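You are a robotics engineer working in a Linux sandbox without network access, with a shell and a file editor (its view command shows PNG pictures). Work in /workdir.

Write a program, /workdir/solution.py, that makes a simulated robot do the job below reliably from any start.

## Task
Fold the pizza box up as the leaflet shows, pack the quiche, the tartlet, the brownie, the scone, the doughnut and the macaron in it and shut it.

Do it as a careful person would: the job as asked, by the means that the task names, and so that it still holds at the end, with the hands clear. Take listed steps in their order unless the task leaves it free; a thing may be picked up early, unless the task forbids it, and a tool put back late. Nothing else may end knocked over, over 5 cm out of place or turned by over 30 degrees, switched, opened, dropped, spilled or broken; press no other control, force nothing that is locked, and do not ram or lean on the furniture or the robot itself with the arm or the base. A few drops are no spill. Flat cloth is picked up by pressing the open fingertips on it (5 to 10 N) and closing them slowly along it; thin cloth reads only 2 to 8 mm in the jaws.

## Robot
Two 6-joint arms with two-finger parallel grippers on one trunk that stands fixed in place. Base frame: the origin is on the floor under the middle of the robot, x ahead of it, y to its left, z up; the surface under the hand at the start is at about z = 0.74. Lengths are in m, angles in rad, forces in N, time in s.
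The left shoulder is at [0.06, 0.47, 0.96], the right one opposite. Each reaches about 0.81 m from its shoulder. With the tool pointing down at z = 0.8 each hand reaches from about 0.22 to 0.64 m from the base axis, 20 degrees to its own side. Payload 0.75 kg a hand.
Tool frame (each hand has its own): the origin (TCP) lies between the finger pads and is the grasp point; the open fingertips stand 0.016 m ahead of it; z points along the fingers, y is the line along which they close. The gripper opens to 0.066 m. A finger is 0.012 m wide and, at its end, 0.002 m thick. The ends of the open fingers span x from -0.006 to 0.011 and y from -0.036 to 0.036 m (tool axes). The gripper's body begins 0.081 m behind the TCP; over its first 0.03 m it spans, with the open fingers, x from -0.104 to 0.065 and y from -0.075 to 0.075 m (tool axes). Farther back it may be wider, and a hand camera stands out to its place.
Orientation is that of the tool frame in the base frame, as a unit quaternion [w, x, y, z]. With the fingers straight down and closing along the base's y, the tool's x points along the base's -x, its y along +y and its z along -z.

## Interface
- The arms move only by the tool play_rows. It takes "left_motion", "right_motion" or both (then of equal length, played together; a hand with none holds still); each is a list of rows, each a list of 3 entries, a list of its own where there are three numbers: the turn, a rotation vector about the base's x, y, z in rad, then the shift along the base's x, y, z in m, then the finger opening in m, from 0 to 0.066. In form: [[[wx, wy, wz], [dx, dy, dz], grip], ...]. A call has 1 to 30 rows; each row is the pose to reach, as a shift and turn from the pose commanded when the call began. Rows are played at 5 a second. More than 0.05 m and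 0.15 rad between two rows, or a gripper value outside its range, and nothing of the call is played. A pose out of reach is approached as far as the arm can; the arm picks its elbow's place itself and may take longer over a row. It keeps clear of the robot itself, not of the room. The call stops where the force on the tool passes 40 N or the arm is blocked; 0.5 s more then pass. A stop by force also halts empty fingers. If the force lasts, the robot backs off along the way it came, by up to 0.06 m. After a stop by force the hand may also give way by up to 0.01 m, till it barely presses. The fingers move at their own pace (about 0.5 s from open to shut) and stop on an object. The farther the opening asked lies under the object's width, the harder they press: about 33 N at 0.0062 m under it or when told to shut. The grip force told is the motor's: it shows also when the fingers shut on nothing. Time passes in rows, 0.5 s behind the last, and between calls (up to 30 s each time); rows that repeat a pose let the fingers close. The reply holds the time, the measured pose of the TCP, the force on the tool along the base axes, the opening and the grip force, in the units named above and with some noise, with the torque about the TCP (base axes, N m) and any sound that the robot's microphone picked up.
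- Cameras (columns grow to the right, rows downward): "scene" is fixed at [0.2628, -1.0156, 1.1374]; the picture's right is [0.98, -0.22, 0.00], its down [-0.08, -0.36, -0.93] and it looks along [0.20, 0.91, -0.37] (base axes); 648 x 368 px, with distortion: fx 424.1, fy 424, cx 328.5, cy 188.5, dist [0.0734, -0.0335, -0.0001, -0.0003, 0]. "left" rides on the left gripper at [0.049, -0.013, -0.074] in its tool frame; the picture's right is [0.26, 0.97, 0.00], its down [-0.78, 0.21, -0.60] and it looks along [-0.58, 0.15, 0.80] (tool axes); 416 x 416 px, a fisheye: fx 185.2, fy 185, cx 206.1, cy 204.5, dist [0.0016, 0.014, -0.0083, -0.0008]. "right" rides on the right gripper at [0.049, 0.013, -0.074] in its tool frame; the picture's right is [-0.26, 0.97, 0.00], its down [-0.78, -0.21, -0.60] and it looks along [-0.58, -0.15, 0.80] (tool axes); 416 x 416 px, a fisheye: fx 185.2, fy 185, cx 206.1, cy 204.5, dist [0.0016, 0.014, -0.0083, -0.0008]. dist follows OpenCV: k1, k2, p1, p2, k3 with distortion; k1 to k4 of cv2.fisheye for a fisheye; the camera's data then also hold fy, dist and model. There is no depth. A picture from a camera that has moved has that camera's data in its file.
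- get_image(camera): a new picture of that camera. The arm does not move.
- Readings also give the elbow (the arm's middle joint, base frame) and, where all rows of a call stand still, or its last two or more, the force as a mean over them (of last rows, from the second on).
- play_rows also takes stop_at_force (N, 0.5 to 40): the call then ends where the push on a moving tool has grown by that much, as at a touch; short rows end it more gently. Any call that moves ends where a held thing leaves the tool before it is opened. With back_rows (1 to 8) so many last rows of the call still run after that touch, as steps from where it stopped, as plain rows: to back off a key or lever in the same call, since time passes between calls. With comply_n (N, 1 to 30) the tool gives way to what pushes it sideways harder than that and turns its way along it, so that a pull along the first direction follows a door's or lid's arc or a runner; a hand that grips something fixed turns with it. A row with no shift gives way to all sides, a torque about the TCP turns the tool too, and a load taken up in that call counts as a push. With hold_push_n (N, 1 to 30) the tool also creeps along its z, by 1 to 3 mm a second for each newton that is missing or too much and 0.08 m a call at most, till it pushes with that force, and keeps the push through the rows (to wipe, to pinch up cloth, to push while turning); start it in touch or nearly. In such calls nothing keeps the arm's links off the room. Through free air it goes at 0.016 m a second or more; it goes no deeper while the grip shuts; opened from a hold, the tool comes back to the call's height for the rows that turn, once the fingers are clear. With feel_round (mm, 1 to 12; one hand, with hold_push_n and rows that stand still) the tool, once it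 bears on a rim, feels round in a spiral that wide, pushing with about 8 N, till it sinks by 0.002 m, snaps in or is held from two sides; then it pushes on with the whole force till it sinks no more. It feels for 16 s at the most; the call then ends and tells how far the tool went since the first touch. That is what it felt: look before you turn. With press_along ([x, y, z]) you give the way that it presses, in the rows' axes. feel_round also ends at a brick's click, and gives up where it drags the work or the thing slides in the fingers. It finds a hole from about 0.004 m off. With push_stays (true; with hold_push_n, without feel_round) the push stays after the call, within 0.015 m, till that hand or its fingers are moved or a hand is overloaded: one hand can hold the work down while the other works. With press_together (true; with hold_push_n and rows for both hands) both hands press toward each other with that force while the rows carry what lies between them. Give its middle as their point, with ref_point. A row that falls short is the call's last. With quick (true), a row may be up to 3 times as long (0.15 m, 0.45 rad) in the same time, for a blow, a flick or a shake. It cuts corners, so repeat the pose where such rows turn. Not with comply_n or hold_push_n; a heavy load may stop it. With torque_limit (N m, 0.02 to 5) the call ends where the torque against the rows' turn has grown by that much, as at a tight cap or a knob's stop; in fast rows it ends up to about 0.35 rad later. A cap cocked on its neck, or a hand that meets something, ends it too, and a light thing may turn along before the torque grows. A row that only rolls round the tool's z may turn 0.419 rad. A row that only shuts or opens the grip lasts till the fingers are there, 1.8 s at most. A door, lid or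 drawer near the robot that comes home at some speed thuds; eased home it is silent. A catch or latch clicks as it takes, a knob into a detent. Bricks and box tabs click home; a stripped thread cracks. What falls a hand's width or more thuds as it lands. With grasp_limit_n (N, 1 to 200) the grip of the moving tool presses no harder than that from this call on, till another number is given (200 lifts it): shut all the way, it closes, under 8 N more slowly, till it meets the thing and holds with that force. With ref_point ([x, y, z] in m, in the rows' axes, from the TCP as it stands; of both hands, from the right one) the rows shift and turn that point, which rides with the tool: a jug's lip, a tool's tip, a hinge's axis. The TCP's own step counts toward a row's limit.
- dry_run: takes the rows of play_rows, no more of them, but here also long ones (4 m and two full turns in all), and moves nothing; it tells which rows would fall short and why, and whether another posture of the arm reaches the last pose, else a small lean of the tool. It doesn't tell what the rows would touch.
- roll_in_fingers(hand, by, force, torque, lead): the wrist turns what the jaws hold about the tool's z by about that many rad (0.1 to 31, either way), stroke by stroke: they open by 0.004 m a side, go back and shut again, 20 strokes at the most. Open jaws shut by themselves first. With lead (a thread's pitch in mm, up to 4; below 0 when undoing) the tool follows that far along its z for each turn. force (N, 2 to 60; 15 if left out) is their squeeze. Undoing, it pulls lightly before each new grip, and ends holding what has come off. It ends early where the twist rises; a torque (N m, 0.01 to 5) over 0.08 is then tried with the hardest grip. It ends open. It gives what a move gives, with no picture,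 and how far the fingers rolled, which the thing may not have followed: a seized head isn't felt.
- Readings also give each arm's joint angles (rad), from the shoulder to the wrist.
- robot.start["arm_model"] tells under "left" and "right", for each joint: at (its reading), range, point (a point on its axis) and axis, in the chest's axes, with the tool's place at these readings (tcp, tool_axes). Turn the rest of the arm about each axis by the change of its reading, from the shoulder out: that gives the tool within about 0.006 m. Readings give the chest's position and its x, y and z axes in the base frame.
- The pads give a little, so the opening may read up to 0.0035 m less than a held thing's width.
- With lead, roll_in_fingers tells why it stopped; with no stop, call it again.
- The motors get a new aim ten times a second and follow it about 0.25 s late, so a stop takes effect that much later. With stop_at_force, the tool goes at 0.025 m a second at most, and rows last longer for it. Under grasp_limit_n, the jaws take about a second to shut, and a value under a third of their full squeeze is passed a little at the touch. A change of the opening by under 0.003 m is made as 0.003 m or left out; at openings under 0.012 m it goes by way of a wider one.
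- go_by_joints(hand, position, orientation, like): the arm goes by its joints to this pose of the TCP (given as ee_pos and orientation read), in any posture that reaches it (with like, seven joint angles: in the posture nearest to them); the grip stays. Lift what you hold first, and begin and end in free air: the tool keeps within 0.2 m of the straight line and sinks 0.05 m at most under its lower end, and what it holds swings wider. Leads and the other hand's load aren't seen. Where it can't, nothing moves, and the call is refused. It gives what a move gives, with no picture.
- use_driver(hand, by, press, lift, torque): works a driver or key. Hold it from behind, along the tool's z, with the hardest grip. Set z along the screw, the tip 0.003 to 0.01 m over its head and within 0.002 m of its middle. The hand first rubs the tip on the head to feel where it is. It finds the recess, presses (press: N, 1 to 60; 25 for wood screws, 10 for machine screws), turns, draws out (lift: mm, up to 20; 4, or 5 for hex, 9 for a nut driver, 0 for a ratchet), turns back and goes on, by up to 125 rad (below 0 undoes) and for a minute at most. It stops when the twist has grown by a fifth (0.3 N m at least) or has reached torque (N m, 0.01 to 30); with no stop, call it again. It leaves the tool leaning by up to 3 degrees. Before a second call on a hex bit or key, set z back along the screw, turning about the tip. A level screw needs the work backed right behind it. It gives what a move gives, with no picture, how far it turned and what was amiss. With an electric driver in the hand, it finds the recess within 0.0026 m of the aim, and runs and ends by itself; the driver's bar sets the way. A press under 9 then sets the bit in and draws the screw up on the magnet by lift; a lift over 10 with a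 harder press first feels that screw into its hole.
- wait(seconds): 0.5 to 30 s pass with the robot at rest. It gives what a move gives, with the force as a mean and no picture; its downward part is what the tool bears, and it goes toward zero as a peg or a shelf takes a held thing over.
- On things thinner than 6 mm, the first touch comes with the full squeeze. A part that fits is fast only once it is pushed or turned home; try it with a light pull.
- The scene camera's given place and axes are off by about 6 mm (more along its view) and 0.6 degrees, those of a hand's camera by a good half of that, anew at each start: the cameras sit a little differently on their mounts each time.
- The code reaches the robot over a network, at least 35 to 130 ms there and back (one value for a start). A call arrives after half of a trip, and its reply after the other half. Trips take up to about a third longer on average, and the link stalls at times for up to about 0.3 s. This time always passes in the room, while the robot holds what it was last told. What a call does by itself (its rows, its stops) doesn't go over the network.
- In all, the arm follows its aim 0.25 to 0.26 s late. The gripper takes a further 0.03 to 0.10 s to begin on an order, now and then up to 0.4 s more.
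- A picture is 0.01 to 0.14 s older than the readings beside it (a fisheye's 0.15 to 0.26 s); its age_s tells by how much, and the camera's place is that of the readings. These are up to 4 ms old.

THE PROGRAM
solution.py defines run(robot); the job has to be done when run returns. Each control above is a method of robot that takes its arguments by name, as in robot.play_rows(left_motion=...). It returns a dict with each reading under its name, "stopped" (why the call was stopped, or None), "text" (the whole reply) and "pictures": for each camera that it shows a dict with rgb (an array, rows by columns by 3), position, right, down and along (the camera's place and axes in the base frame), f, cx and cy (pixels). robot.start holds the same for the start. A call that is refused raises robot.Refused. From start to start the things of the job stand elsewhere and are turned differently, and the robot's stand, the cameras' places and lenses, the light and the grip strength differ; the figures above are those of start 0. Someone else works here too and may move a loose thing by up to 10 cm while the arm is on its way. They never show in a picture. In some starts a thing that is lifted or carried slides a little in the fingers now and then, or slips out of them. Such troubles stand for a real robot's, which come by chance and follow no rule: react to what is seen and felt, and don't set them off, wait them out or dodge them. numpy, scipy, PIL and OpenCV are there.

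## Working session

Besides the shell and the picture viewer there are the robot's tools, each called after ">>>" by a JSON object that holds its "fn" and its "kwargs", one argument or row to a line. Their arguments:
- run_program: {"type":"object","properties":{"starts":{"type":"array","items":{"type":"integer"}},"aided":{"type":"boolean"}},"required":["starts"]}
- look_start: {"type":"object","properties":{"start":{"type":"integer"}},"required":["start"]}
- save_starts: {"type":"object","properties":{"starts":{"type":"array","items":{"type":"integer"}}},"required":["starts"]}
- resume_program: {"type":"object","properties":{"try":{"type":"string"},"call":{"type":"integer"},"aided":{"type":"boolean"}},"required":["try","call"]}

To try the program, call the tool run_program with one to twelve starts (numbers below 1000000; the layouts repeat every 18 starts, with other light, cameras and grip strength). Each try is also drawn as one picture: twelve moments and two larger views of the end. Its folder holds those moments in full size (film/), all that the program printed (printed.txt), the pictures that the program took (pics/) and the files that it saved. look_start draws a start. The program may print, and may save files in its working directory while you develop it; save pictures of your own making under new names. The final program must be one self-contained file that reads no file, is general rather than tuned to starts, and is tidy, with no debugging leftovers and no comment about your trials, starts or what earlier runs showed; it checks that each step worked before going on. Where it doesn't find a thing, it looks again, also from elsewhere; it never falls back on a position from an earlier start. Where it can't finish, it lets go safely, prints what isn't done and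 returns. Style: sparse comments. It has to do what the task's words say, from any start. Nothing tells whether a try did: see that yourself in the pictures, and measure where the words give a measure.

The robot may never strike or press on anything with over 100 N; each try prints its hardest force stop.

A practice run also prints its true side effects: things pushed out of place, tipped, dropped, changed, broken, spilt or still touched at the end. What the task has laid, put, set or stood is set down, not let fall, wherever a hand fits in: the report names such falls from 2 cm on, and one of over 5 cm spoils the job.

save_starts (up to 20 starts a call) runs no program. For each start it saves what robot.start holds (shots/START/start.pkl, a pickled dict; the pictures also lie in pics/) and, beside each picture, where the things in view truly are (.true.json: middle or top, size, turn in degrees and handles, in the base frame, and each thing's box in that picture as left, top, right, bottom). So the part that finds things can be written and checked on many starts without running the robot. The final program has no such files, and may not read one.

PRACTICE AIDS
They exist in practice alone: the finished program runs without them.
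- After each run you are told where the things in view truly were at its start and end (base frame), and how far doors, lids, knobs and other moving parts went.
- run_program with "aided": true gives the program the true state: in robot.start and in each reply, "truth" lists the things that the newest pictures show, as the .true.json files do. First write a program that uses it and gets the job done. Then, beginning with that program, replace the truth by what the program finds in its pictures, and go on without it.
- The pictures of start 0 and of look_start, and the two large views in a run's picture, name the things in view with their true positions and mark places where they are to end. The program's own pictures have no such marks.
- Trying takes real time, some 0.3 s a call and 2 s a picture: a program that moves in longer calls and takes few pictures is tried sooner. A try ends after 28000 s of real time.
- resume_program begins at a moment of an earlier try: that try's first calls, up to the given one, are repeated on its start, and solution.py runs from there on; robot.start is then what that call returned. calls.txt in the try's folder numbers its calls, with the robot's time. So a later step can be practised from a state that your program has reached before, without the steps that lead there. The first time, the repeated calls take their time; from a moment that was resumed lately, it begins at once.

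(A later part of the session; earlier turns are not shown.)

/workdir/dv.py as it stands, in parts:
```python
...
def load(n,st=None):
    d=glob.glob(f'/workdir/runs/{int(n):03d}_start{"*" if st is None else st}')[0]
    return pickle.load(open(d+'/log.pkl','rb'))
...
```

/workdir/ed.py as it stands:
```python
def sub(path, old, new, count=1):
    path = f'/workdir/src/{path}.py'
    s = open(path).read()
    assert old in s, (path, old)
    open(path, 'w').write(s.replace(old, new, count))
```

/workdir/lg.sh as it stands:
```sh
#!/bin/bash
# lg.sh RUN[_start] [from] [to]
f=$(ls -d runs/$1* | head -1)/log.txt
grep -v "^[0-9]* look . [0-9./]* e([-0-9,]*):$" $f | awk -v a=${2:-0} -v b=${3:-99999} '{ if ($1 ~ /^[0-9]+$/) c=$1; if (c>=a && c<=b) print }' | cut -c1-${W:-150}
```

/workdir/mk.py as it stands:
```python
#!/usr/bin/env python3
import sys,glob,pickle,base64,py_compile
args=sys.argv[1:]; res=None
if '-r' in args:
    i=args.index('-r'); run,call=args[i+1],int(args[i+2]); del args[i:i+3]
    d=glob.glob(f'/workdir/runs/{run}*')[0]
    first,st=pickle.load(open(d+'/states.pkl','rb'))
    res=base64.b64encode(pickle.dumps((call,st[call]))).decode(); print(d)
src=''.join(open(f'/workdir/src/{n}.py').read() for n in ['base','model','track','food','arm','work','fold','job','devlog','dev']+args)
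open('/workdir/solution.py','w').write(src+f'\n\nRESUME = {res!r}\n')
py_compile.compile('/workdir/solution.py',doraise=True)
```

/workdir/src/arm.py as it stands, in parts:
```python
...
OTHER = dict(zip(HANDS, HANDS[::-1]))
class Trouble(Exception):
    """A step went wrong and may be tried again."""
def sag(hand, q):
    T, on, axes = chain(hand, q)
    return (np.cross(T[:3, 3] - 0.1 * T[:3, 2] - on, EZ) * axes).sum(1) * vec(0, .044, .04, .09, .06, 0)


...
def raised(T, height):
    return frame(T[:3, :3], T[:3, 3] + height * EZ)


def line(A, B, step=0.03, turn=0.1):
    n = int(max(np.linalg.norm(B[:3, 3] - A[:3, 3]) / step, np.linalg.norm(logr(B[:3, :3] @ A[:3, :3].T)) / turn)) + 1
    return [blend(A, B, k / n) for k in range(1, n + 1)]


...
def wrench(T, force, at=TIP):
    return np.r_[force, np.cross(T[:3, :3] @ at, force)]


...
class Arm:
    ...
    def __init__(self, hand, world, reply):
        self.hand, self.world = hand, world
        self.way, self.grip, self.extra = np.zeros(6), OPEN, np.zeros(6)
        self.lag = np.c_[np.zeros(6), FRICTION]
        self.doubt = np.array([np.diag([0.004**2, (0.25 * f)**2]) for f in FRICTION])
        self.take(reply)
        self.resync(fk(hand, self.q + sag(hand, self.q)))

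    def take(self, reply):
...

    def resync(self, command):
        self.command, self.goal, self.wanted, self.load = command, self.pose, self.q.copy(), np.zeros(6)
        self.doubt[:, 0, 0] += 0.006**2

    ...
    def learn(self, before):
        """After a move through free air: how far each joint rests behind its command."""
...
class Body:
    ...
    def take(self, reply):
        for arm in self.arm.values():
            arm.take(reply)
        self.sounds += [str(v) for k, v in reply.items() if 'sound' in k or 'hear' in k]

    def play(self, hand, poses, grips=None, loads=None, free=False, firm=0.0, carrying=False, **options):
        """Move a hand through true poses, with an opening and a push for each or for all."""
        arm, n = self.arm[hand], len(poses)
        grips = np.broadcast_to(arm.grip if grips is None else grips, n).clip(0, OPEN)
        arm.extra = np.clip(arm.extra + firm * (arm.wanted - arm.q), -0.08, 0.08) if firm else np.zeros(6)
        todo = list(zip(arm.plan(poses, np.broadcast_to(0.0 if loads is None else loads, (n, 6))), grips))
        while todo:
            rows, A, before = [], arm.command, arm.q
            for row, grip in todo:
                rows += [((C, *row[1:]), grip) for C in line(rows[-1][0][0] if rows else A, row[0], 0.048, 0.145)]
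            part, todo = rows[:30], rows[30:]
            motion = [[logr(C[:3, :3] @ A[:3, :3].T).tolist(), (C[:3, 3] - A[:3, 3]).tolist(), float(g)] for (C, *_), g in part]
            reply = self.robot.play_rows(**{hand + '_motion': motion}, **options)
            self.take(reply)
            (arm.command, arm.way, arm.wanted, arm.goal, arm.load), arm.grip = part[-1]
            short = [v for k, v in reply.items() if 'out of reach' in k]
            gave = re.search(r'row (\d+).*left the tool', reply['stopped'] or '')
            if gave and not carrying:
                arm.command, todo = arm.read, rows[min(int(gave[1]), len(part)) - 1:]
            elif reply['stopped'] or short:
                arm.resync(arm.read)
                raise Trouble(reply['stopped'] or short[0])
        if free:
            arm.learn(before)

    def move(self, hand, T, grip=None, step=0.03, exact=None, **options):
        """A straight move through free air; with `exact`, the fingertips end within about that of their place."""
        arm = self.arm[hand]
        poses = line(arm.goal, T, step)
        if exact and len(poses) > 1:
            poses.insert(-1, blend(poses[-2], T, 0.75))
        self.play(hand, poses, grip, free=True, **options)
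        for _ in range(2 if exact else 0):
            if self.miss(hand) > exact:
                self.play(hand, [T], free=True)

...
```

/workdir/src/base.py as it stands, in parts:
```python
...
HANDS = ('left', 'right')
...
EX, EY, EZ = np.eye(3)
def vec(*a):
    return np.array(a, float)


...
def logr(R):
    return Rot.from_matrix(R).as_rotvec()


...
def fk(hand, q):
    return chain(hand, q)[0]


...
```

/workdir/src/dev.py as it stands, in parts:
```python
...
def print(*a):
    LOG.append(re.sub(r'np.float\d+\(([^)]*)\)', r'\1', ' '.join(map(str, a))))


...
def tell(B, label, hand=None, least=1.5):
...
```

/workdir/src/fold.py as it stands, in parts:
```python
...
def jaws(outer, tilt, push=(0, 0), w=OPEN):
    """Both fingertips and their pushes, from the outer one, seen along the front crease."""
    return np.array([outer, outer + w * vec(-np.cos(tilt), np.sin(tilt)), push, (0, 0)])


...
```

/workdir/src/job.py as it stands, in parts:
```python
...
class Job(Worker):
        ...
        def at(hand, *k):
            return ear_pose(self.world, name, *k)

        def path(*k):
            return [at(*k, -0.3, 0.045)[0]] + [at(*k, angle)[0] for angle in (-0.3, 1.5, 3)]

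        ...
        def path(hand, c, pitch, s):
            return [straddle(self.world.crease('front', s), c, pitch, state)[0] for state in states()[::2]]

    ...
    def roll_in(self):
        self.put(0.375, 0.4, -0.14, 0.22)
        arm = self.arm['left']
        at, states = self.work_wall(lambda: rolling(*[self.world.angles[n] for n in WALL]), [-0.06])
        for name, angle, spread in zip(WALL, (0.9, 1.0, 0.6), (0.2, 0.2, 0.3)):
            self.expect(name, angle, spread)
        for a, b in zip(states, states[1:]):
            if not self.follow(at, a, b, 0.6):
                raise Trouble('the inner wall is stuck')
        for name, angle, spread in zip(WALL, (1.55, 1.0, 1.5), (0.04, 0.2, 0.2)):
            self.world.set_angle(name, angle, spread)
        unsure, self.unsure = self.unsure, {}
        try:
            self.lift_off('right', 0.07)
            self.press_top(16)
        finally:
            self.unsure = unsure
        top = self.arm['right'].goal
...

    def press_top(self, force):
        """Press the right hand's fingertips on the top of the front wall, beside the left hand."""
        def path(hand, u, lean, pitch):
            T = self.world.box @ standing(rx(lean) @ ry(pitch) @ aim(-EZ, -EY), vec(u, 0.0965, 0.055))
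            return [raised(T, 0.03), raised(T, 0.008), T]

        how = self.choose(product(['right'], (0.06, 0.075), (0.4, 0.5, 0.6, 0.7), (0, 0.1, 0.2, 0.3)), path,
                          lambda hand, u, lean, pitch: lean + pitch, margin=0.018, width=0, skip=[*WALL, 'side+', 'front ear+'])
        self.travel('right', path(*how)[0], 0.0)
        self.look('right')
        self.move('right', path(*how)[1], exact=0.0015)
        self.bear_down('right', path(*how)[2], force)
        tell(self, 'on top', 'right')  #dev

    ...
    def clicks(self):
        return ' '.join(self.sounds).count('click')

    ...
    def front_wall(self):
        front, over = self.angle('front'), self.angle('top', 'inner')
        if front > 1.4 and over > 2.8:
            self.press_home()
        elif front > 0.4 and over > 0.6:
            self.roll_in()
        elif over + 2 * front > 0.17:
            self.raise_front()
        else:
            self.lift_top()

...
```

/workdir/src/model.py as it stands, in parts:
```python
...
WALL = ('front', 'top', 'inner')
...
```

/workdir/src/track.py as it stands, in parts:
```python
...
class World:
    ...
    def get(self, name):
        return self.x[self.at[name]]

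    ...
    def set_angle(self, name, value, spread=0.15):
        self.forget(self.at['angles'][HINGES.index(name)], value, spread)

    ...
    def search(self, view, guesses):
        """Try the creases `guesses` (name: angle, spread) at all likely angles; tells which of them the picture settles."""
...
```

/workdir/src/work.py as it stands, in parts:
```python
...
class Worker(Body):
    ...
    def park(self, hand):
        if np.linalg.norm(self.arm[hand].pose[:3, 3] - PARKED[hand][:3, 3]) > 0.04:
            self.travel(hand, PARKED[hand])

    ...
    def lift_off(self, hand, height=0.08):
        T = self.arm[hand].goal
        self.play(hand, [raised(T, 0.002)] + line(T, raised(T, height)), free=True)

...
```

>>> {"fn": "resume_program", "kwargs": {
  "try": "059_start3",
  "call": 318,
  "aided": true
}}

```text
start 3: the program ran to its end; ended at 1364 s after 607 calls; force stops 0; side effects: none; picture: runs/060_start3/film.png
truly, at the start (base frame, m): pizza box middle [0.416, -0.166, 0.741], turned 151.0 degrees; quiche middle [0.541, 0.125, 0.759], turned 76.0 degrees; pizza box inside top [0.415, -0.168, 0.743], turned 151.0 degrees; tartlet middle [0.561, 0.205, 0.759], turned 76.0 degrees; brownie middle [0.461, 0.145, 0.76], turned 76.0 degrees; scone middle [0.481, 0.225, 0.763], turned 76.0 degrees; doughnut middle [0.382, 0.165, 0.761], turned 76.0 degrees; macaron middle [0.402, 0.245, 0.761], turned 76.0 degrees; pizza box right side middle [0.309, -0.107, 0.741], turned to 0.0 degrees (shut 90.0, open 0.0); pizza box right front ear middle [0.371, 0.004, 0.741], turned to 0.0 degrees (shut 90.0, open 0.0); pizza box right back ear middle [0.248, -0.218, 0.741], turned to 0.0 degrees (shut 90.0, open 0.0); pizza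 box front wall middle [0.477, -0.055, 0.741], turned to -0.0 degrees (shut 90.0, open 0.0); pizza box wall top middle [0.49, -0.03, 0.741], turned to -0.0 degrees (shut 90.0, open 0.0); pastry board middle [0.471, 0.185, 0.745], turned 76.0 degrees; pizza box inner wall middle [0.504, -0.006, 0.741], turned to 0.0 degrees (shut 90.0, open 0.0); pizza box back wall middle [0.354, -0.277, 0.741], turned to -0.0 degrees (shut 90.0, open 0.0)
truly, at the end (base frame, m): pizza box middle [0.388, -0.157, 0.741], turned 179.0 degrees; quiche middle [0.541, 0.125, 0.759], turned 76.0 degrees; pizza box inside top [0.388, -0.159, 0.743], turned 179.0 degrees; tartlet middle [0.561, 0.205, 0.759], turned 76.0 degrees; brownie middle [0.461, 0.145, 0.76], turned 76.0 degrees; scone middle [0.481, 0.225, 0.763], turned 76.0 degrees; doughnut middle [0.382, 0.165, 0.761], turned 76.0 degrees; macaron middle [0.402, 0.245, 0.761], turned 76.0 degrees; pizza box wall top middle [0.391, -0.028, 0.786], turned to 46.6 degrees (shut 90.0, open 0.0); pizza box inner wall middle [0.391, -0.051, 0.798], turned to 58.4 degrees (shut 90.0, open 0.0); pizza box right side middle [0.288, -0.155, 0.766], turned to 80.1 degrees (shut 90.0, open 0.0); pizza box right back ear middle [0.313, -0.255, 0.771], turned to 86.7 degrees (shut 90.0, open 0.0); pizza box front wall middle [0.391, -0.041, 0.762], turned to 54.8 degrees (shut 90.0, open 0.0); pizza box right front ear middle [0.319, -0.057, 0.771], turned to 88.2 degrees (shut 90.0, open 0.0); pizza box left front ear middle [0.46, -0.06, 0.769], turned to 88.3 degrees (shut 90.0, open 0.0); pizza box back wall middle [0.386, -0.284, 0.742], turned to 0.1 degrees (shut 90.0, open 0.0)
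truly, parts that move: pizza box right side turns from 90 (shut) to 0 (open) degrees: 0 at the start, 0 to 92.1 on the way, 80.1 at the end; pizza box right front ear turns from 90 (shut) to 0 (open) degrees: 0 at the start, 0 to 131.8 on the way, 88.2 at the end; pizza box right back ear turns from 90 (shut) to 0 (open) degrees: 0 at the start, 0 to 87.8 on the way, 86.7 at the end; pizza box front wall turns from 90 (shut) to 0 (open) degrees: -0 at the start, -0.2 to 95.2 on the way, 54.8 at the end; pizza box wall top turns from 90 (shut) to 0 (open) degrees: -0 at the start, -0 to 96.4 on the way, 46.6 at the end; pizza box inner wall turns from 90 (shut) to 0 (open) degrees: 0 at the start, 0 to 109.7 on the way, 58.4 at the end; pizza box back wall turns from 90 (shut) to 0 (open) degrees: -0 at the start, -0.5 to 1.7 on the way, 0.1 at the end; pizza box left front ear turns from 90 (shut) to 0 (open) degrees: 88.2 at the start, 87.9 to 96.3 on the way, 88.3 at the end
925 calls, cpu 140
  wall (159, 55.0, 64.0, 46.0) (130, 77.0, 59.0, 42.0)
front wall: the inner wall is stuck
  wall (189, 53.0, 69.0, 34.0) (148, 54.0, 22.0, 16.0)
Traceback (most recent call last):
  File "solution.py", line 1857, in run
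    job(robot)
    ~~~^^^^^^^
  File "solution.py", line 1868, in job
    B.work()
    ~~~~~~^^
  File "solution.py", line 1731, in work
    self.attempt('front wall', self.wall_locked, self.front_wall, 12)
    ~~~~~~~~~~~~^^^^^^^^^^^^^^^^^^^^^^^^^^^^^^^^^^^^^^^^^^^^^^^^^^^^^
  File "solution.py", line 1195, in attempt
    raise Failed(what)
<run_path>.Failed: front wall
```

```bash
cd /workdir && ./lg.sh 060 340 440 | head -80
```

```text
340 step (w66): front=70 l(-2,-2,4) w66 g0 F(-1,5,5)
341 step (w66): l(-3,2,-3) w66 g0 F(0,2,-3)
342 step (w66): front=77 l(-1,1,0) w66 g0 F(0,1,-2)
343 step (w66): front=80 l(-0,1,2) w66 g0 F(0,0,-2)
344 step (w66): front=82 top=33 l(-0,2,2) w66 g0 F(-1,4,0)
345 step (w66): front=58 top=30 l(-2,-1,0) w66 g0 F(-2,4,1)
346 step (w66): front=72 l(-0,-0,-1) w66 g0 F(-1,5,1)
347 step (w66): front=81 top=32 l(0,1,-1) w66 g0 F(-2,6,1)
348 step (w66): fe-=99 front=92 top=40 inner=12 l(2,4,-4) w66 g0 F(-2,8,1)
349 step (w66): fe-=106 top=46 inner=15 l(2,2,-3) w66 g0 F(-2,8,3)
350 step (w66): fe-=108 front=94 top=51 inner=17 l(3,2,-0) w66 g1 F(-2,8,5)
351 step (w66): fe-=110 inner=20 l(3,2,4) w66 g0 F(-3,11,8)
352 step (w66): fe-=117 top=56 l(3,1,8) w66 g0 F(-3,6,10)
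353 step (w66): l(2,-1,12) w66 g1 F(-4,7,15)
  wall (154, 53.0, 34.0, 15.0) (121, 82.0, 13.0, 8.0)
362 look l 0.77/210 e(4,7,1) [front~53 lead -1] [top~34 lead -1] [inner~15 lead -1]: fe-=88 front=54 top=34 inner=10
362 == front wall:
  chose right side- -1 0.0 cost 0.00 strain 0.00
371 put at [ 0.395 -0.141  0.   ]: box(394,-149,741,-1,t0) r(-1,0,0) w40 g0 F(1,-0,-2)
  chose left 1 -0.0 -0.06 cost 0.75 strain 0.45
  chose right [ 0.   -0.07] 0.2 cost 0.10 strain 0.00
377 look r 0.68/61 e(2,9,0): s+=81
380 pinned: r(-0,-1,2) w0 g19 F(-1,-1,21)
386 step (w46): l(-0,0,0) w48 g0 F(-1,3,2)
387 step (w46): front=64 l(-0,-0,0) w45 g0 F(-1,2,1)
388 step (w46): front=72 l(1,1,-0) w45 g0 F(-1,3,1)
389 step (w45): front=81 top=36 l(1,0,-1) w45 g0 F(-0,3,2)
390 step (w45): fe-=93 front=89 l(1,1,-1) w45 g0 F(-1,3,2)
391 step (w43): fe-=96 top=44 inner=13 l(1,0,-1) w45 g1 F(-1,3,3)
392 step (w42): fe-=98 front=92 top=46 inner=16 l(1,-0,1) w42 g1 F(-2,3,3)
393 step (w41): s-=81 top=48 inner=20 l(2,1,3) w42 g1 F(-1,4,6)
394 step (w39): inner=29 l(2,-1,5) w40 g2 F(-2,6,9)
395 step (w37): s-=83 top=53 inner=37 l(2,-2,5) w37 g0 F(-3,6,12)
396 step (w34): inner=44 l(2,-4,7) w34 g0 F(-1,6,14)
397 step (w32): s-=88 fe-=93 front=90 top=77 inner=53 l(1,-0,-3) w32 g2 F(2,2,5)
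398 step (w28): fe-=89 front=87 top=83 l(-1,-1,-1) w29 g2 F(1,1,4)
399 step (w25): top=85 inner=57 l(-2,-2,-0) w25 g2 F(0,2,5)
  chose right 0.08 0.7 0.3 cost 2.08 strain 0.59
404 look r 0.82/66 e(-0,7,1) [s+~82 !] [s-~79 !] [top~60 !] [inner~86 !]: s+=89
  touch -6
408 on top: s-=90 top=94 inner=49 r(-1,-3,-0) w0 g18 F(-2,-3,11)
409 down 16: r(-1,-3,2) w0 g19 F(-3,-2,12)
410 closed: top=96 inner=63 box(399,-150,744,0,t1) l(-1,-6,7) w16 g33 F(1,-6,-2)
411 opened: l(-1,-6,6) w17 g6 F(1,-6,-3)
412 down 22: r(3,-5,1) w0 g19 F(2,1,13)
413 closed: l(-1,-5,6) w16 g32 F(-2,1,-5)
414 opened: l(-1,-5,6) w16 g33 F(-3,1,-5)
415 down 28: r(3,-10,-4) w0 g18 F(1,-2,17)
416 closed: top=95 inner=65 box(403,-147,743,0,t1) l(4,-3,6) w16 g33 F(0,-2,-2)
417 opened: inner=57 box(407,-145,742,2,t0) l(8,-2,11) w17 g3 F(1,-1,-0)
418 down 28: r(-4,-18,-26) w0 g19 F(1,-1,7)
419 closed: inner=64 l(10,-2,11) w13 g27 F(2,-3,-0)
420 opened: box(407,-142,742,1,t0) l(9,1,7) w17 g6 F(-0,0,0)
  wall (136, 53.0, 39.0, 30.0) (134, 53.0, 57.0, 37.0)
432 look l 0.66/203 e(6,5,1) [front~53 lead -1] [top~39 lead -1 !] [inner~30 lead -1 !]: s-=80 fe-=88 front=55 top=56 inner=36 box(417,-130,741,7,t0)
432 == front wall:
  chose right side- -1 0.0 cost 0.00 strain 0.00
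437 look r 0.74/83 e(5,6,1) [top~39 !] [inner~30 !]:
```

```bash
cd /workdir && ./lg.sh 060 0 339 | head -20; grep -n "wall (\|look l.*front~" runs/060_start3/log.txt | cut -c1-170 | head -40
```

```text
  wall (178, 57.0, 22.0, 11.0) (166, 74.0, -1.0, -0.0)
324 look l 0.83/180 e(4,7,1) [top~22 !]: s-=79 fe+=88 fe-=88 be-=88 front=54 top=30 inner=10 box(391,-177,742,-1,t0)
324 == front wall:
  chose left -1 -0.6 -0.02 cost 1.56 strain 0.89
  chose right [ 0.   -0.07] 0.2 cost 0.81 strain 0.04
331 look r 0.73/71 e(3,8,1): s+=79 be+=88
334 pinned: r(1,0,-0) w0 g7 F(-2,0,13)
337 look l 0.86/116 e(3,3,1) [top~24 !]:
1:  wall (178, 57.0, 22.0, 11.0) (166, 74.0, -1.0, -0.0)
23:  wall (154, 53.0, 34.0, 15.0) (121, 82.0, 13.0, 8.0)
24:362 look l 0.77/210 e(4,7,1) [front~53 lead -1] [top~34 lead -1] [inner~15 lead -1]: fe-=88 front=54 top=34 inner=10
65:  wall (136, 53.0, 39.0, 30.0) (134, 53.0, 57.0, 37.0)
66:432 look l 0.66/203 e(6,5,1) [front~53 lead -1] [top~39 lead -1 !] [inner~30 lead -1 !]: s-=80 fe-=88 front=55 top=56 inner=36 box(417,-130,741,7,t0)
103:  wall (136, 56.0, 37.0, 30.0) (130, 51.0, 58.0, 38.0)
104:503 look l 0.65/206 e(5,6,1) [front~56 lead -1] [top~37 lead -1 !] [inner~30 lead -1 !]: s+=86 fe-=87 front=55 top=56 inner=37
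139:  wall (148, 54.0, 62.0, 43.0) (139, 53.0, 25.0, 19.0)
140:564 look l 0.64/203 e(4,6,0) [front~54 lead -1] [top~62 lead -1 !] [inner~43 lead -1 !]: s-=80 fe-=87 front=55 top=57 inner=50 box(409,-133,742,5,t0)
161:606 look l 0.88/211 e(5,5,1) [front~55 lead 13] [top~55 lead 14] [inner~46 lead 12]: s-=80 fe-=88 front=55 top=53 inner=48
162:  wall (197, 55.0, 62.0, 39.0) (155, 52.0, 25.0, 20.0)
194:  wall (149, 54.0, 61.0, 48.0) (142, 57.0, 71.0, 30.0)
195:667 look l 0.66/207 e(6,5,1) [fe-~91 !] [front~54 lead -1] [top~61 lead -1 !] [inner~48 lead -1 !]: fe-=86 front=55 top=55 inner=55 box(388,-144,741,0,t0)
212:699 look l 0.76/194 e(4,8,1) [front~54 lead 18] [top~74 lead 13 !] [inner~28 lead 9 !]: s-=80 fe-=88 front=55 top=51 inner=54 box(389,-152,741,0,t0)
213:  wall (183, 53.0, 61.0, 42.0) (143, 52.0, 83.0, 42.0)
231:736 look l 0.89/202 e(5,4,2) [front~54 lead 13] [top~54 lead 13] [inner~49 lead 12 !]: s-=80 fe-=88 front=55 top=50 inner=54
232:  wall (188, 52.0, 65.0, 42.0) (187, 53.0, 81.0, 24.0)
250:773 look l 0.90/212 e(4,4,1) [front~54 lead 12] [top~60 lead 10 !] [inner~42 lead 11 !]: s-=80 fe-=88 front=55 top=48 inner=56
251:  wall (189, 52.0, 65.0, 37.0) (152, 53.0, 25.0, 16.0)
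283:  wall (168, 54.0, 61.0, 48.0) (129, 77.0, 47.0, 27.0)
284:834 look l 0.73/208 e(7,6,1) [front~54 lead -1] [top~61 lead -1 !] [inner~48 lead -1 !]: s+=86 fe-=86 front=55 top=52 inner=58 box(388,-157,741,-2,t0)
315:  wall (159, 55.0, 64.0, 46.0) (130, 77.0, 59.0, 42.0)
316:888 look l 0.77/204 e(6,6,1) [front~55 lead -1] [top~64 lead -1 !] [inner~46 lead -1 !]: s-=82 fe-=86 front=55 top=52 inner=58
333:919 look l 0.88/212 e(5,5,1) [front~54 lead 16] [top~61 lead 13 !] [inner~42 lead 12 !]: s-=80 fe-=88 front=55 top=47 inner=58
334:  wall (189, 53.0, 69.0, 34.0) (148, 54.0, 22.0, 16.0)
```

```bash
cd /workdir && ./lg.sh 060 455 492 | cut -c1-110 | grep -v chose; ./lg.sh 060 580 604 | cut -c1-110| grep -v chose
```

```text
456 step (w43): l(1,-0,-1) w43 g0 F(-1,2,1)
457 step (w42): l(1,-0,-1) w43 g0 F(-1,3,2)
458 step (w42): front=56 l(-1,2,-1) w43 g0 F(-2,3,1)
459 step (w42): front=65 l(1,3,-2) w43 g1 F(-1,4,2)
460 step (w41): fe-=91 front=78 top=54 l(3,2,0) w43 g1 F(-2,6,2)
461 step (w40): fe-=97 front=84 l(2,-1,1) w40 g1 F(1,2,4)
462 step (w38): s-=84 top=59 inner=41 l(2,-0,3) w38 g1 F(-1,2,5)
463 step (w35): s-=87 top=63 inner=44 l(2,-2,4) w35 g2 F(0,3,6)
465 step (w32): s-=90 fe-=94 top=68 inner=53 l(1,-2,3) w31 g3 F(0,2,0)
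467 step (w29): s-=88 fe-=92 front=87 top=70 inner=49 l(0,-4,8) w29 g3 F(1,2,4)
468 step (w25): fe-=90 top=76 inner=51 l(-0,-3,9) w25 g2 F(-2,3,3)
474 look r 0.86/71 e(2,9,1) [s-~79 !] [top~61 !] [inner~86 !]: s+=88
478 on top: top=80 inner=47 r(1,-2,-0) w0 g14 F(-1,-2,18)
479 down 16: top=82 inner=45 r(1,-2,1) w0 g14 F(1,-1,19)
481 closed: top=76 inner=38 box(396,-149,742,2,t0) l(10,-4,28) w6 g0 F(-0,4,1)
482 opened: fe+=90 l(11,-6,28) w16 g0 F(-1,6,9)
483 down 22: top=82 r(3,-3,2) w0 g15 F(1,2,6)
484 closed: l(10,-7,26) w9 g8 F(3,-4,5)
485 opened: top=89 inner=42 l(10,-6,24) w16 g0 F(3,-3,8)
486 down 28: r(2,-5,1) w0 g14 F(3,2,9)
487 closed: s+=89 inner=61 box(393,-148,742,1,t0) l(8,-6,22) w11 g20 F(4,-3,3)
488 opened: inner=48 l(7,-5,20) w16 g1 F(3,-3,5)
489 down 28: r(2,-5,-0) w0 g14 F(2,2,9)
490 closed: s-=90 front=89 top=94 inner=67 l(6,-4,18) w11 g20 F(1,-1,-1)
491 opened: top=92 inner=44 box(391,-145,742,0,t0) l(6,-4,20) w16 g2 F(1,1,5)
  wall (136, 56.0, 37.0, 30.0) (130, 51.0, 58.0, 38.0)
583 pinned: r(0,-2,0) w0 g19 F(0,-1,17)
586 look l 0.79/165 e(4,5,1) [inner~45 !]:
588 step (w37): l(2,1,-0) w37 g0 F(-1,3,2)
589 step (w36): fe-=100 front=64 l(2,-0,1) w37 g1 F(-2,3,3)
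590 step (w36): fe-=111 front=73 l(3,-1,3) w36 g5 F(0,3,2)
591 step (w35): s-=88 fe-=123 front=81 l(4,-2,4) w35 g2 F(-1,4,4)
593 step (w34): s-=92 fe-=130 front=86 l(3,-1,7) w34 g3 F(0,4,2)
594 step (w35): s-=89 fe-=119 front=84 top=54 inner=52 l(2,-1,6) w37 g6 F(-1,4,2)
595 step (w32): s-=92 fe-=123 front=87 l(2,-3,9) w34 g8 F(-1,6,6)
596 step (w29): top=48 inner=60 l(2,-6,13) w33 g13 F(-2,6,13)
597 step (w25): front=90 top=30 inner=79 l(2,-8,16) w31 g20 F(-1,6,19)
front wall: the inner wall is stuck
```

```bash
cd /workdir && cat > t21.py <<'EOF'
import sys,pickle,glob; sys.path.insert(0,'/workdir')
import numpy as np
np.set_printoptions(precision=4,suppress=True,linewidth=170)
run=sys.argv[1]; d=glob.glob(f'runs/{run}*')[0]
log=pickle.load(open(d+'/log.pkl','rb')); first,_=pickle.load(open(d+'/states.pkl','rb'))
for i,(name,kw,r,note) in enumerate(log):
    if r.get('stopped'):
        h='left' if 'left_motion' in kw else 'right'
        print(first+i,name,len(kw.get(h+'_motion',[])),r['stopped'], [round(m[2],4) for m in kw[h+'_motion']], r[h+'_grip_width'])
for c in sys.argv[2:]:
    print(log[int(c)-first][2]['text'][:900])
EOF
python3 t21.py 060 464 | cut -c1-900
```

```text
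406 play_rows 4 stopped in row 4 (left hand): the held thing left the tool; the commanded pose is now the measured one [0.0, 0.0, 0.0, 0.0] 0.0
464 play_rows 3 stopped in row 3 (left hand): the held thing left the tool; the commanded pose is now the measured one [0.034, 0.033, 0.0321] 0.0306
466 play_rows 3 stopped in row 3 (left hand): the held thing left the tool; the commanded pose is now the measured one [0.0309, 0.0298, 0.0287] 0.0284
469 play_rows 4 stopped in row 2 (left hand): the held thing left the tool; the commanded pose is now the measured one [0.0, 0.0, 0.0, 0.0] 0.0
480 play_rows 6 stopped in row 6 (left hand): the held thing left the tool; the commanded pose is now the measured one [0.0211, 0.0171, 0.0131, 0.006, 0.006, 0.006] 0.0062
535 play_rows 1 stopped in row 1 (left hand): the held thing left the tool; the commanded pose is now the measured one [0.0] 0.0
592 play_rows 3 stopped in row 3 (left hand): the held thing left the tool; the commanded pose is now the measured one [0.0343, 0.034, 0.0338] 0.0339
685 play_rows 3 stopped in row 3 (left hand): the held thing left the tool; the commanded pose is now the measured one [0.0335, 0.0332, 0.0329] 0.0334
797 play_rows 3 stopped in row 3 (left hand): the held thing left the tool; the commanded pose is now the measured one [0.0353, 0.035, 0.0348] 0.0323
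852 play_rows 3 stopped in row 3 (left hand): the held thing left the tool; the commanded pose is now the measured one [0.0334, 0.0331, 0.0329] 0.031
clock: 719.5
left_ee_pos: [0.3329, -0.0551, 0.7921]
left_orientation: [0.028, 0.046, 0.988, -0.146]
left_wrist_force: [-0.8, 0.7, 1.6]
left_ft_torque: [-0.01, -0.05, 0.0]
left_grip_width: 0.0306
left_finger_force: 3.2
left_joint angles: [1.054, 0.855, 0.0, 1.159, 0.145, 0.853, 0.883]
left_elbow: [0.1909, 0.2388, 1.1119]
right_ee_pos: [0.3941, -0.2176, 0.7578]
right_orientation: [0.077, -0.334, 0.939, 0.008]
right_wrist_force: [-1.9, -0.2, 5.5]
right_ft_torque: [0.0, 0.07, 0.0]
right_grip_width: 0.0
right_finger_force: 13.6
right_joint angles: [0.663, 0.525, 0.0, 1.944, -0.066, 0.524, 0.033]
right_elbow: [0.219, -0.346, 1.19]
left joints allow a turn about the tool's z of: [3.84, -2.094]
chest position: [-0.0002, 0.0, 0.96]
chest axes: [[1.0, 0.0, 0.0001], [0.0, 1.0, -0.0001], [-0.0001, 0.0001, 1.0]]
stopped in row 3 (left hand): the held thing left the tool; the commanded pose is now the
```

```bash
cd /workdir && cat > t22.py <<'EOF'
import sys,pickle,glob; sys.path.insert(0,'/workdir')
import numpy as np
np.set_printoptions(precision=4,suppress=True,linewidth=170)
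run=sys.argv[1]; d=glob.glob(f'runs/{run}*')[0]
log=pickle.load(open(d+'/log.pkl','rb')); first,st=pickle.load(open(d+'/states.pkl','rb'))
for c in range(int(sys.argv[2]),int(sys.argv[3])+1):
    name,kw,r,_=log[c-first]; s=pickle.loads(st[c])
    print(c,name[:4],[k[0] for k in kw if 'motion' in k],'STOP' if r.get('stopped') else '    ',*[f"{h[0]} {np.round(np.array(r[h+'_ee_pos'])*1e3).astype(int)} cmd{np.round(s['arm'][h]['command'][:3,3]*1e3).astype(int)} F{np.round(r[h+'_wrist_force']).astype(int)}" for h in ('left','right')])
EOF
python3 t22.py 060 462 470; python3 t22.py 060 404 411;  python3 t22.py 060 479 483; python3 t22.py 060 590 594
```

```text
462 play ['l']      l [333 -50 797] cmd[327 -56 800] F[-1  2  5] r [ 394 -218  758] cmd[ 385 -222  746] F[ 0 -2 22]
463 play ['l']      l [333 -53 796] cmd[326 -59 797] F[0 3 6] r [ 394 -218  758] cmd[ 385 -222  746] F[ 1 -1 22]
464 play ['l'] STOP l [333 -55 792] cmd[333 -55 792] F[-1  1  2] r [ 394 -218  758] cmd[ 385 -222  746] F[-2  0  6]
465 play ['l']      l [333 -55 792] cmd[326 -60 794] F[0 2 0] r [ 394 -218  758] cmd[ 385 -222  746] F[-1  0  4]
466 play ['l'] STOP l [333 -56 794] cmd[333 -56 794] F[0 1 1] r [ 394 -218  758] cmd[ 385 -222  746] F[-1 -1  2]
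467 play ['l']      l [332 -57 794] cmd[325 -61 791] F[1 2 4] r [ 394 -218  758] cmd[ 385 -222  746] F[0 0 2]
468 play ['l']      l [332 -57 793] cmd[324 -61 785] F[-2  3  3] r [ 394 -218  758] cmd[ 385 -222  746] F[-2 -1  2]
469 play ['r'] STOP l [332 -57 793] cmd[324 -61 785] F[ 2 -2  3] r [ 405 -210  782] cmd[ 405 -210  782] F[0 0 0]
470 play ['r']      l [332 -57 793] cmd[324 -61 785] F[ 0 -2  2] r [ 401 -213  835] cmd[ 404 -213  844] F[ 1  1 -2]
479 play ['r']      l [332 -57 794] cmd[324 -61 785] F[ 1 -2  1] r [466 -54 805] cmd[460 -61 783] F[ 1 -1 19]
480 play ['l'] STOP l [346 -54 808] cmd[346 -54 808] F[ 1 -1  0] r [467 -54 805] cmd[460 -61 783] F[0 0 5]
481 play ['l']      l [345 -54 807] cmd[339 -56 800] F[0 4 1] r [467 -54 806] cmd[460 -61 783] F[0 0 2]
482 play ['l']      l [344 -56 805] cmd[334 -58 788] F[0 6 9] r [468 -55 805] cmd[460 -61 783] F[1 0 2]
483 play ['r']      l [344 -56 804] cmd[334 -58 788] F[-2  3  7] r [467 -55 805] cmd[457 -65 775] F[1 2 6]
590 play ['l']      l [331 -40 790] cmd[325 -51 800] F[0 3 2] r [ 392 -221  758] cmd[ 384 -223  749] F[ 0 -2 20]
591 play ['l']      l [332 -50 794] cmd[325 -59 800] F[-1  4  4] r [ 392 -221  758] cmd[ 384 -223  749] F[ 0  0 19]
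592 play ['l'] STOP l [332 -57 797] cmd[332 -57 797] F[0 2 3] r [ 392 -220  758] cmd[ 384 -223  749] F[-2 -1  5]
593 play ['l']      l [332 -58 797] cmd[324 -65 797] F[0 4 2] r [ 392 -221  758] cmd[ 384 -223  749] F[ 0 -2  4]
594 play ['l']      l [331 -59 796] cmd[323 -61 788] F[-1  4  2] r [ 392 -221  758] cmd[ 384 -223  749] F[-1 -2  1]Traceback (most recent call last):
  File "/workdir/t22.py", line 8, in <module>
    print(c,name[:4],[k[0] for k in kw if 'motion' in k],'STOP' if r.get('stopped') else '    ',*[f"{h[0]} {np.round(np.array(r[h+'_ee_pos'])*1e3).astype(int)} cmd{np.round(s['arm'][h]['command'][:3,3]*1e3).astype(int)} F{np.round(r[h+'_wrist_force']).astype(int)}" for h in ('left','right')])
                                                                                                                              ~^^^^^^^^^^^^^
KeyError: 'left_ee_pos'
```

```bash
cd /workdir && cat > t23.py <<'EOF'
import sys,pickle,glob; sys.path.insert(0,'/workdir')
import numpy as np
n=0
for d in sorted(glob.glob('runs/0[4-6]*')):
    try: log=pickle.load(open(d+'/log.pkl','rb'))
    except Exception: continue
    prev=None
    for i,(name,kw,r,_) in enumerate(log):
        if 'left_ee_pos' not in r: continue
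        if r.get('stopped') and prev is not None and name=='play_rows':
            h='left' if 'left_motion' in kw else 'right'; o='right' if h=='left' else 'left'
            if prev[o+'_ee_pos'][2]>0.86 and n<22:
                n+=1
                nx=[k[2] for k in log[i+1:i+3] if 'left_ee_pos' in k[2]]
                print(d[5:8],i,h,r['stopped'][8:60],'idle moved',np.round((np.array(r[o+'_ee_pos'])-prev[o+'_ee_pos'])*1e3,1), np.round((np.array(nx[0][o+'_ee_pos'])-r[o+'_ee_pos'])*1e3,1) if nx else '')
        prev=r
EOF
python3 t23.py
```

```text
042 31 right in row 6 (right hand): the held thing left the tool; idle moved [0. 0. 0.] [0. 0. 0.]
042 46 right in row 6 (right hand): the held thing left the tool; idle moved [0. 0. 0.] [0. 0. 0.]
043 19 right in row 6 (right hand): the held thing left the tool; idle moved [0. 0. 0.] [0. 0. 0.]
043 21 right in row 5 (right hand): the force on the tool passed  idle moved [0. 0. 0.] [0. 0. 0.]
047 45 right in row 6 (right hand): the arm was blocked (hand on  idle moved [-0.8  0.5  0.3] [ 0.1 -0.2  0.2]
047 46 right in row 10 (right hand): the arm was blocked (hand on idle moved [ 0.1 -0.2  0.2] [ 2.1  1.5 47. ]
048 35 right in row 1 (left hand): the force on the tool passed i idle moved [-1.   1.1  1.4] [ 0.9 -1.2  2.1]
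055 47 right in row 1 (right hand): the held thing left the tool; idle moved [ 0.  -0.1  0. ] [0.  0.1 0. ]
```

```bash
cd /workdir && cat > src/e33.py <<'EOF'


def job(robot):
    r = robot.start
    cmd = {h: np.array(r[h + '_ee_pos']) for h in HANDS}
    rot = {h: r[h + '_orientation'] for h in HANDS}
    grip = {'left': 0.066, 'right': 0.0}

    def go(dz, label):
        kw = {h + '_motion': [[[0, 0, 0], [0, 0, dz * k / 4], grip[h]] for k in (1, 2, 3, 4, 4)] for h in HANDS}
        r = robot.play_rows(**kw)
        for h in HANDS:
            cmd[h] = cmd[h] + dz * EZ
        print(label, dz, r['stopped'], *[(h, np.round((np.array(r[h + '_ee_pos']) - cmd[h]) * 1e3, 1), np.round(r[h + '_wrist_force'])) for h in HANDS])
        return r

    go(0, 'null')
    for dz in (0.1, -0.03, 0.03, -0.03):
        go(dz, 'after')
    for h in HANDS:
        robot.go_by_joints(hand=h, position=cmd[h].tolist(), orientation=list(rot[h]))
    for dz in (0, 0.03, -0.03, 0.03, -0.03):
        go(dz, 'ref')
    r = robot.play_rows(left_motion=[[[0, 0, 0], [0, 0, 0.01 * k], 0.066] for k in range(1, 5)], stop_at_force=0.5)
    print(r['stopped'], *[(h, np.round((np.array(r[h + '_ee_pos']) - cmd[h]) * 1e3, 1)) for h in HANDS])
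    cmd = {h: np.array(r[h + '_ee_pos']) for h in HANDS}
    for dz in (0, 0.03, -0.03, 0.03, -0.03):
        go(dz, 'after2')
EOF
./mk.py e33
```

```text
(no output)
```

>>> {"fn": "resume_program", "kwargs": {
  "try": "060_start3",
  "call": 464,
  "aided": true
}}

```text
start 3: the program ran to its end; ended at 746 s after 18 calls; force stops 0; side effects: none; picture: runs/061_start3/film.png
truly, at the start (base frame, m): pizza box middle [0.416, -0.166, 0.741], turned 151.0 degrees; quiche middle [0.541, 0.125, 0.759], turned 76.0 degrees; pizza box inside top [0.415, -0.168, 0.743], turned 151.0 degrees; tartlet middle [0.561, 0.205, 0.759], turned 76.0 degrees; brownie middle [0.461, 0.145, 0.76], turned 76.0 degrees; scone middle [0.481, 0.225, 0.763], turned 76.0 degrees; doughnut middle [0.382, 0.165, 0.761], turned 76.0 degrees; macaron middle [0.402, 0.245, 0.761], turned 76.0 degrees; pizza box right side middle [0.309, -0.107, 0.741], turned to 0.0 degrees (shut 90.0, open 0.0); pizza box right front ear middle [0.371, 0.004, 0.741], turned to 0.0 degrees (shut 90.0, open 0.0); pizza box right back ear middle [0.248, -0.218, 0.741], turned to 0.0 degrees (shut 90.0, open 0.0); pizza box front wall middle [0.477, -0.055, 0.741], turned to -0.0 degrees (shut 90.0, open 0.0); pizza box wall top middle [0.49, -0.03, 0.741], turned to -0.0 degrees (shut 90.0, open 0.0); pastry board middle [0.471, 0.185, 0.745], turned 76.0 degrees; pizza box inner wall middle [0.504, -0.006, 0.741], turned to 0.0 degrees (shut 90.0, open 0.0); pizza box back wall middle [0.354, -0.277, 0.741], turned to -0.0 degrees (shut 90.0, open 0.0)
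truly, at the end (base frame, m): pizza box middle [0.391, -0.144, 0.741], turned 180.0 degrees; quiche middle [0.541, 0.125, 0.759], turned 76.0 degrees; pizza box inside top [0.391, -0.146, 0.743], turned 180.0 degrees; tartlet middle [0.561, 0.205, 0.759], turned 76.0 degrees; brownie middle [0.461, 0.145, 0.76], turned 76.0 degrees; scone middle [0.481, 0.225, 0.763], turned 76.0 degrees; doughnut middle [0.382, 0.165, 0.761], turned 76.0 degrees; macaron middle [0.402, 0.245, 0.761], turned 76.0 degrees; pizza box inner wall middle [0.391, -0.037, 0.802], turned to 36.3 degrees (shut 90.0, open 0.0); pizza box right front ear middle [0.319, -0.044, 0.771], turned to 86.8 degrees (shut 90.0, open 0.0); pizza box left back ear middle [0.461, -0.244, 0.769], turned to 87.5 degrees (shut 90.0, open 0.0); pizza box right back ear middle [0.317, -0.244, 0.771], turned to 87.3 degrees (shut 90.0, open 0.0); pizza box wall top middle [0.391, -0.015, 0.786], turned to 56.5 degrees (shut 90.0, open 0.0); pizza box back wall middle [0.39, -0.271, 0.741], turned to 0.0 degrees (shut 90.0, open 0.0); pizza box front wall middle [0.391, -0.028, 0.762], turned to 54.8 degrees (shut 90.0, open 0.0); pizza box left side middle [0.489, -0.145, 0.767], turned to 85.6 degrees (shut 90.0, open 0.0)
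truly, parts that move: pizza box right side turns from 90 (shut) to 0 (open) degrees: 0 at the start, 0 to 90 on the way, 80.2 at the end; pizza box right front ear turns from 90 (shut) to 0 (open) degrees: 0 at the start, 0 to 119.7 on the way, 86.8 at the end; pizza box right back ear turns from 90 (shut) to 0 (open) degrees: 0 at the start, 0 to 87.7 on the way, 87.3 at the end; pizza box front wall turns from 90 (shut) to 0 (open) degrees: -0 at the start, -0 to 94.1 on the way, 54.8 at the end; pizza box wall top turns from 90 (shut) to 0 (open) degrees: -0 at the start, -0 to 96.4 on the way, 56.5 at the end; pizza box inner wall turns from 90 (shut) to 0 (open) degrees: 0 at the start, 0 to 65.4 on the way, 36.3 at the end; pizza box back wall turns from 90 (shut) to 0 (open) degrees: -0 at the start, -0 to 0.1 on the way, 0 at the end; pizza box left back ear turns from 90 (shut) to 0 (open) degrees: 87.9 at the start, 87.5 to 87.9 on the way, 87.5 at the end
18 calls, cpu 0
after2 0.03 None ('left', array([ -3. ,   3.5, -14.7]), array([-0., -1., -2.])) ('right', array([-2.4, -2.1, -7.4]), array([ 1.,  1., -2.]))
after2 -0.03 None ('left', array([-0.1,  0. ,  7.1]), array([ 1., -1.,  0.])) ('right', array([2.8, 2.6, 5.2]), array([ 0., -0.,  2.]))
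after2 0.03 None ('left', array([ -3.3,   4. , -13.9]), array([ 1.,  0., -2.])) ('right', array([-2.9, -2.4, -7.4]), array([-1.,  0., -1.]))
after2 -0.03 None ('left', array([ 0.1, -0.5,  7.7]), array([-0., -0.,  0.])) ('right', array([3.2, 3. , 5. ]), array([ 1., -0.,  1.]))
```

```bash
cd /workdir && cat runs/061*/log.txt | sed 's/array//g' | cut -c1-170
```

```text
null 0 None ('left', ([-0.1, -0.1,  0.1]), ([-0., -0.,  2.])) ('right', ([0. , 0.1, 0.2]), ([-3., -1.,  2.]))
after 0.1 None ('left', ([ -1.4,  -0.2, -14. ]), ([-0.,  0., -2.])) ('right', ([-0.8, -0.8, -6.8]), ([ 0.,  0., -1.]))
after -0.03 None ('left', ([ 1.3, -3. ,  6.5]), ([-0., -1.,  1.])) ('right', ([2.8, 2.4, 5.6]), ([0., 1., 1.]))
after 0.03 None ('left', ([ -2.1,   1. , -13.5]), ([ 0., -1., -2.])) ('right', ([-1.2, -1. , -8.1]), ([-1.,  0., -1.]))
after -0.03 None ('left', ([ 1.7, -3.8,  7.5]), ([ 1., -1.,  1.])) ('right', ([3.4, 3. , 4.6]), ([0., 0., 0.]))
ref 0 None ('left', ([-0.9,  2.2, -7.2]), ([ 0., -1.,  1.])) ('right', ([-1.3, -1.6, -3.3]), ([ 1., -1.,  0.]))
ref 0.03 None ('left', ([ -3.4,   6.3, -28.2]), ([ 0., -0., -2.])) ('right', ([ -6.3,  -5.7, -14.7]), ([-0.,  0., -2.]))
ref -0.03 None ('left', ([-0.4,  2.2, -7. ]), ([ 0., -0.,  0.])) ('right', ([-0.4, -0.6, -2.1]), ([0., 0., 0.]))
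ref 0.03 None ('left', ([ -3.8,   6.7, -28.2]), ([-0., -1., -2.])) ('right', ([ -6.7,  -6. , -14.7]), ([ 0., -0., -1.]))
ref -0.03 None ('left', ([-0.4,  2. , -7. ]), ([ 0., -0.,  1.])) ('right', ([-1.7, -1.4, -1.9]), ([-0.,  1.,  1.]))
stopped in row 2 (left hand): the force on the tool changed by as much as was asked; the commanded pose now lies on the row's line, as far along as the tool got ('left', 
after2 0 None ('left', ([-1.3,  1.8, -0.8]), ([-0.,  0., -1.])) ('right', ([0.1, 0. , 0.1]), ([-1., -1.,  0.]))
after2 0.03 None ('left', ([ -3. ,   3.5, -14.7]), ([-0., -1., -2.])) ('right', ([-2.4, -2.1, -7.4]), ([ 1.,  1., -2.]))
after2 -0.03 None ('left', ([-0.1,  0. ,  7.1]), ([ 1., -1.,  0.])) ('right', ([2.8, 2.6, 5.2]), ([ 0., -0.,  2.]))
after2 0.03 None ('left', ([ -3.3,   4. , -13.9]), ([ 1.,  0., -2.])) ('right', ([-2.9, -2.4, -7.4]), ([-1.,  0., -1.]))
after2 -0.03 None ('left', ([ 0.1, -0.5,  7.7]), ([-0., -0.,  0.])) ('right', ([3.2, 3. , 5. ]), ([ 1., -0.,  1.]))
```

```bash
cd /workdir && cat > /tmp/e1.py <<'EOF'
import sys; sys.path.insert(0,'/workdir')
from ed import sub
s=open('/workdir/src/arm.py').read()
a=s.index("        while todo:\n"); b=s.index("    def move(self, hand")
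s=s[:a]+'''        other, before = self.arm[OTHER[hand]], arm.q
        while todo:
            rows, kept, before = [], other.command, arm.q
            for row, grip in todo:
                rows += [((C, *row[1:]), grip) for C in line(rows[-1][0][0] if rows else arm.command, row[0], 0.048, 0.145)]
            part, todo = rows[:30], rows[30:]
            (_, arm.way, arm.wanted, arm.goal, arm.load), arm.grip = part[-1]
            stop = self.send(hand, [(row[0], grip) for row, grip in part], **options)
            gave = re.search(r'row (\\d+).*left the tool', stop)
            if gave and not carrying:
                todo = rows[min(int(gave[1]), len(part)) - 1:]
                if other.load.any() or other.extra.any():
                    self.send(other.hand, [(C, other.grip) for C in line(other.command, kept, 0.048, 0.145)])
            elif stop:
                for arm in self.arm.values():
                    arm.resync()
                raise Trouble(stop)
        if free:
            arm.learn(before)

    def send(self, hand, rows, **options):
        """Play commanded poses and openings; tells why they were cut short. A stop relaxes both arms."""
        A = self.arm[hand].command
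        motion = [[logr(C[:3, :3] @ A[:3, :3].T).tolist(), (C[:3, 3] - A[:3, 3]).tolist(), float(grip)] for C, grip in rows]
        reply = self.robot.play_rows(**{hand + '_motion': motion}, **options)
        self.take(reply)
        self.arm[hand].command = rows[-1][0]
        if reply['stopped']:
            print('  stop', hand, reply['stopped'][8:60])  #dev
            for arm in self.arm.values():
                arm.relax()
        return reply['stopped'] or ''.join(str(v) for k, v in reply.items() if 'out of reach' in k)

'''+s[b:]
open('/workdir/src/arm.py','w').write(s)
sub('arm',"        other, before = self.arm[OTHER[hand]], arm.q\n","")
sub('arm',"        arm, n = self.arm[hand], len(poses)\n        grips","        arm, other, n = self.arm[hand], self.arm[OTHER[hand]], len(poses)\n        grips")
sub('arm',"        self.resync(fk(hand, self.q + sag(hand, self.q)))","        self.relax()\n        self.resync()")
sub('arm','''    def resync(self, command):
        self.command, self.goal, self.wanted, self.load = command, self.pose, self.q.copy(), np.zeros(6)
''','''    def relax(self):
        self.command = fk(self.hand, self.q + 0.9 * sag(self.hand, self.q))

    def resync(self):
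        self.goal, self.wanted, self.load, self.extra = self.pose, self.q.copy(), np.zeros(6), np.zeros(6)
''')
s=open('/workdir/src/job.py').read()
a=s.index("        for name, angle, spread in zip(WALL, (1.55, 1.0, 1.5)"); b=s.index("    def press_top(")
s=s[:a]+'''
        def pinch(tilt, w):
            return at(jaws(vec(0.0015 + 0.03 * max(0, -tilt), 0.022), tilt, w=w))[0]

        for _ in range(2):
            self.play('left', [pinch(tilt, 0.026) for tilt in (0.05, -0.03, -0.12, -0.12)], 0.026, firm=0.3)
            tell(self, 'turned', 'left')  #dev
            widths = np.repeat([0.022, 0.016, 0.008], 2)
            self.play('left', [pinch(-0.12, max(w, 0.013)) for w in widths], widths, firm=0.3)
            tell(self, 'closed', 'left')  #dev
            for tilt in (-0.06, 0, 0.06, 0.12):
                if arm.width > 0.011:
                    self.play('left', [pinch(tilt, arm.width)] * 3, 0.0)
                    tell(self, f'rock {tilt}', 'left')  #dev
            if arm.width < 0.012:
                break
        else:
            raise Trouble('the inner wall does not close')
        self.play('left', [pinch(0, arm.width)] * 3, 0.0)
        tell(self, 'upright', 'left')  #dev
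        self.play('left', [arm.pose] * 4, 0.0, grasp_limit_n=12)
        tell(self, 'light', 'left')  #dev
        for name, angle, spread in zip(WALL, (1.55, 1.15, 2.0), (0.04, 0.2, 0.2)):
            self.world.set_angle(name, angle, spread)
        unsure, self.unsure = self.unsure, {}
        try:
            self.lift_off('right', 0.07)
            self.press_top(16)
        finally:
            self.unsure = unsure
        top, low = self.arm['right'].goal, arm.pose
        for force in (14, 20, 26):
            self.play('left', [raised(low, -0.003)] * 3, loads=wrench(low, -force * EZ))
            tell(self, 'drag', 'left')  #dev
            if self.clicks() >= 2:
                break
            self.play('right', [top] * 2, loads=wrench(top, -(force + 6) * EZ))
            tell(self, f'down {force + 6}', 'right')  #dev
        self.play('left', [arm.pose] * 4, [arm.width] + [0.03] * 3)
        tell(self, 'let go', 'left')  #dev
        self.lift_off('right', 0.04)
        self.park('right')
        self.lift_off('left', 0.06)
        tell(self, 'off', 'left')  #dev

'''+s[b:]
open('/workdir/src/job.py','w').write(s)
sub('job',"vec(u, 0.0965, 0.055))","vec(u, 0.0985, 0.054))")
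sub('job',"front > 0.4 and over > 0.6","front > 0.4 and over > 0.45")
sub('job',"self.front_wall, 12)","self.front_wall, 2)")
EOF
python3 /tmp/e1.py && ./mk.py main -r 059 318; sed -n '/def play/,/def send/p' src/arm.py
```

```text
/workdir/runs/059_start3
    def play(self, hand, poses, grips=None, loads=None, free=False, firm=0.0, carrying=False, **options):
        """Move a hand through true poses, with an opening and a push for each or for all."""
        arm, other, n = self.arm[hand], self.arm[OTHER[hand]], len(poses)
        grips = np.broadcast_to(arm.grip if grips is None else grips, n).clip(0, OPEN)
        arm.extra = np.clip(arm.extra + firm * (arm.wanted - arm.q), -0.08, 0.08) if firm else np.zeros(6)
        todo = list(zip(arm.plan(poses, np.broadcast_to(0.0 if loads is None else loads, (n, 6))), grips))
        while todo:
            rows, kept, before = [], other.command, arm.q
            for row, grip in todo:
                rows += [((C, *row[1:]), grip) for C in line(rows[-1][0][0] if rows else arm.command, row[0], 0.048, 0.145)]
            part, todo = rows[:30], rows[30:]
            (_, arm.way, arm.wanted, arm.goal, arm.load), arm.grip = part[-1]
            stop = self.send(hand, [(row[0], grip) for row, grip in part], **options)
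            gave = re.search(r'row (\d+).*left the tool', stop)
            if gave and not carrying:
                todo = rows[min(int(gave[1]), len(part)) - 1:]
                if other.load.any() or other.extra.any():
                    self.send(other.hand, [(C, other.grip) for C in line(other.command, kept, 0.048, 0.145)])
            elif stop:
                for arm in self.arm.values():
                    arm.resync()
                raise Trouble(stop)
        if free:
            arm.learn(before)

    def send(self, hand, rows, **options):
```

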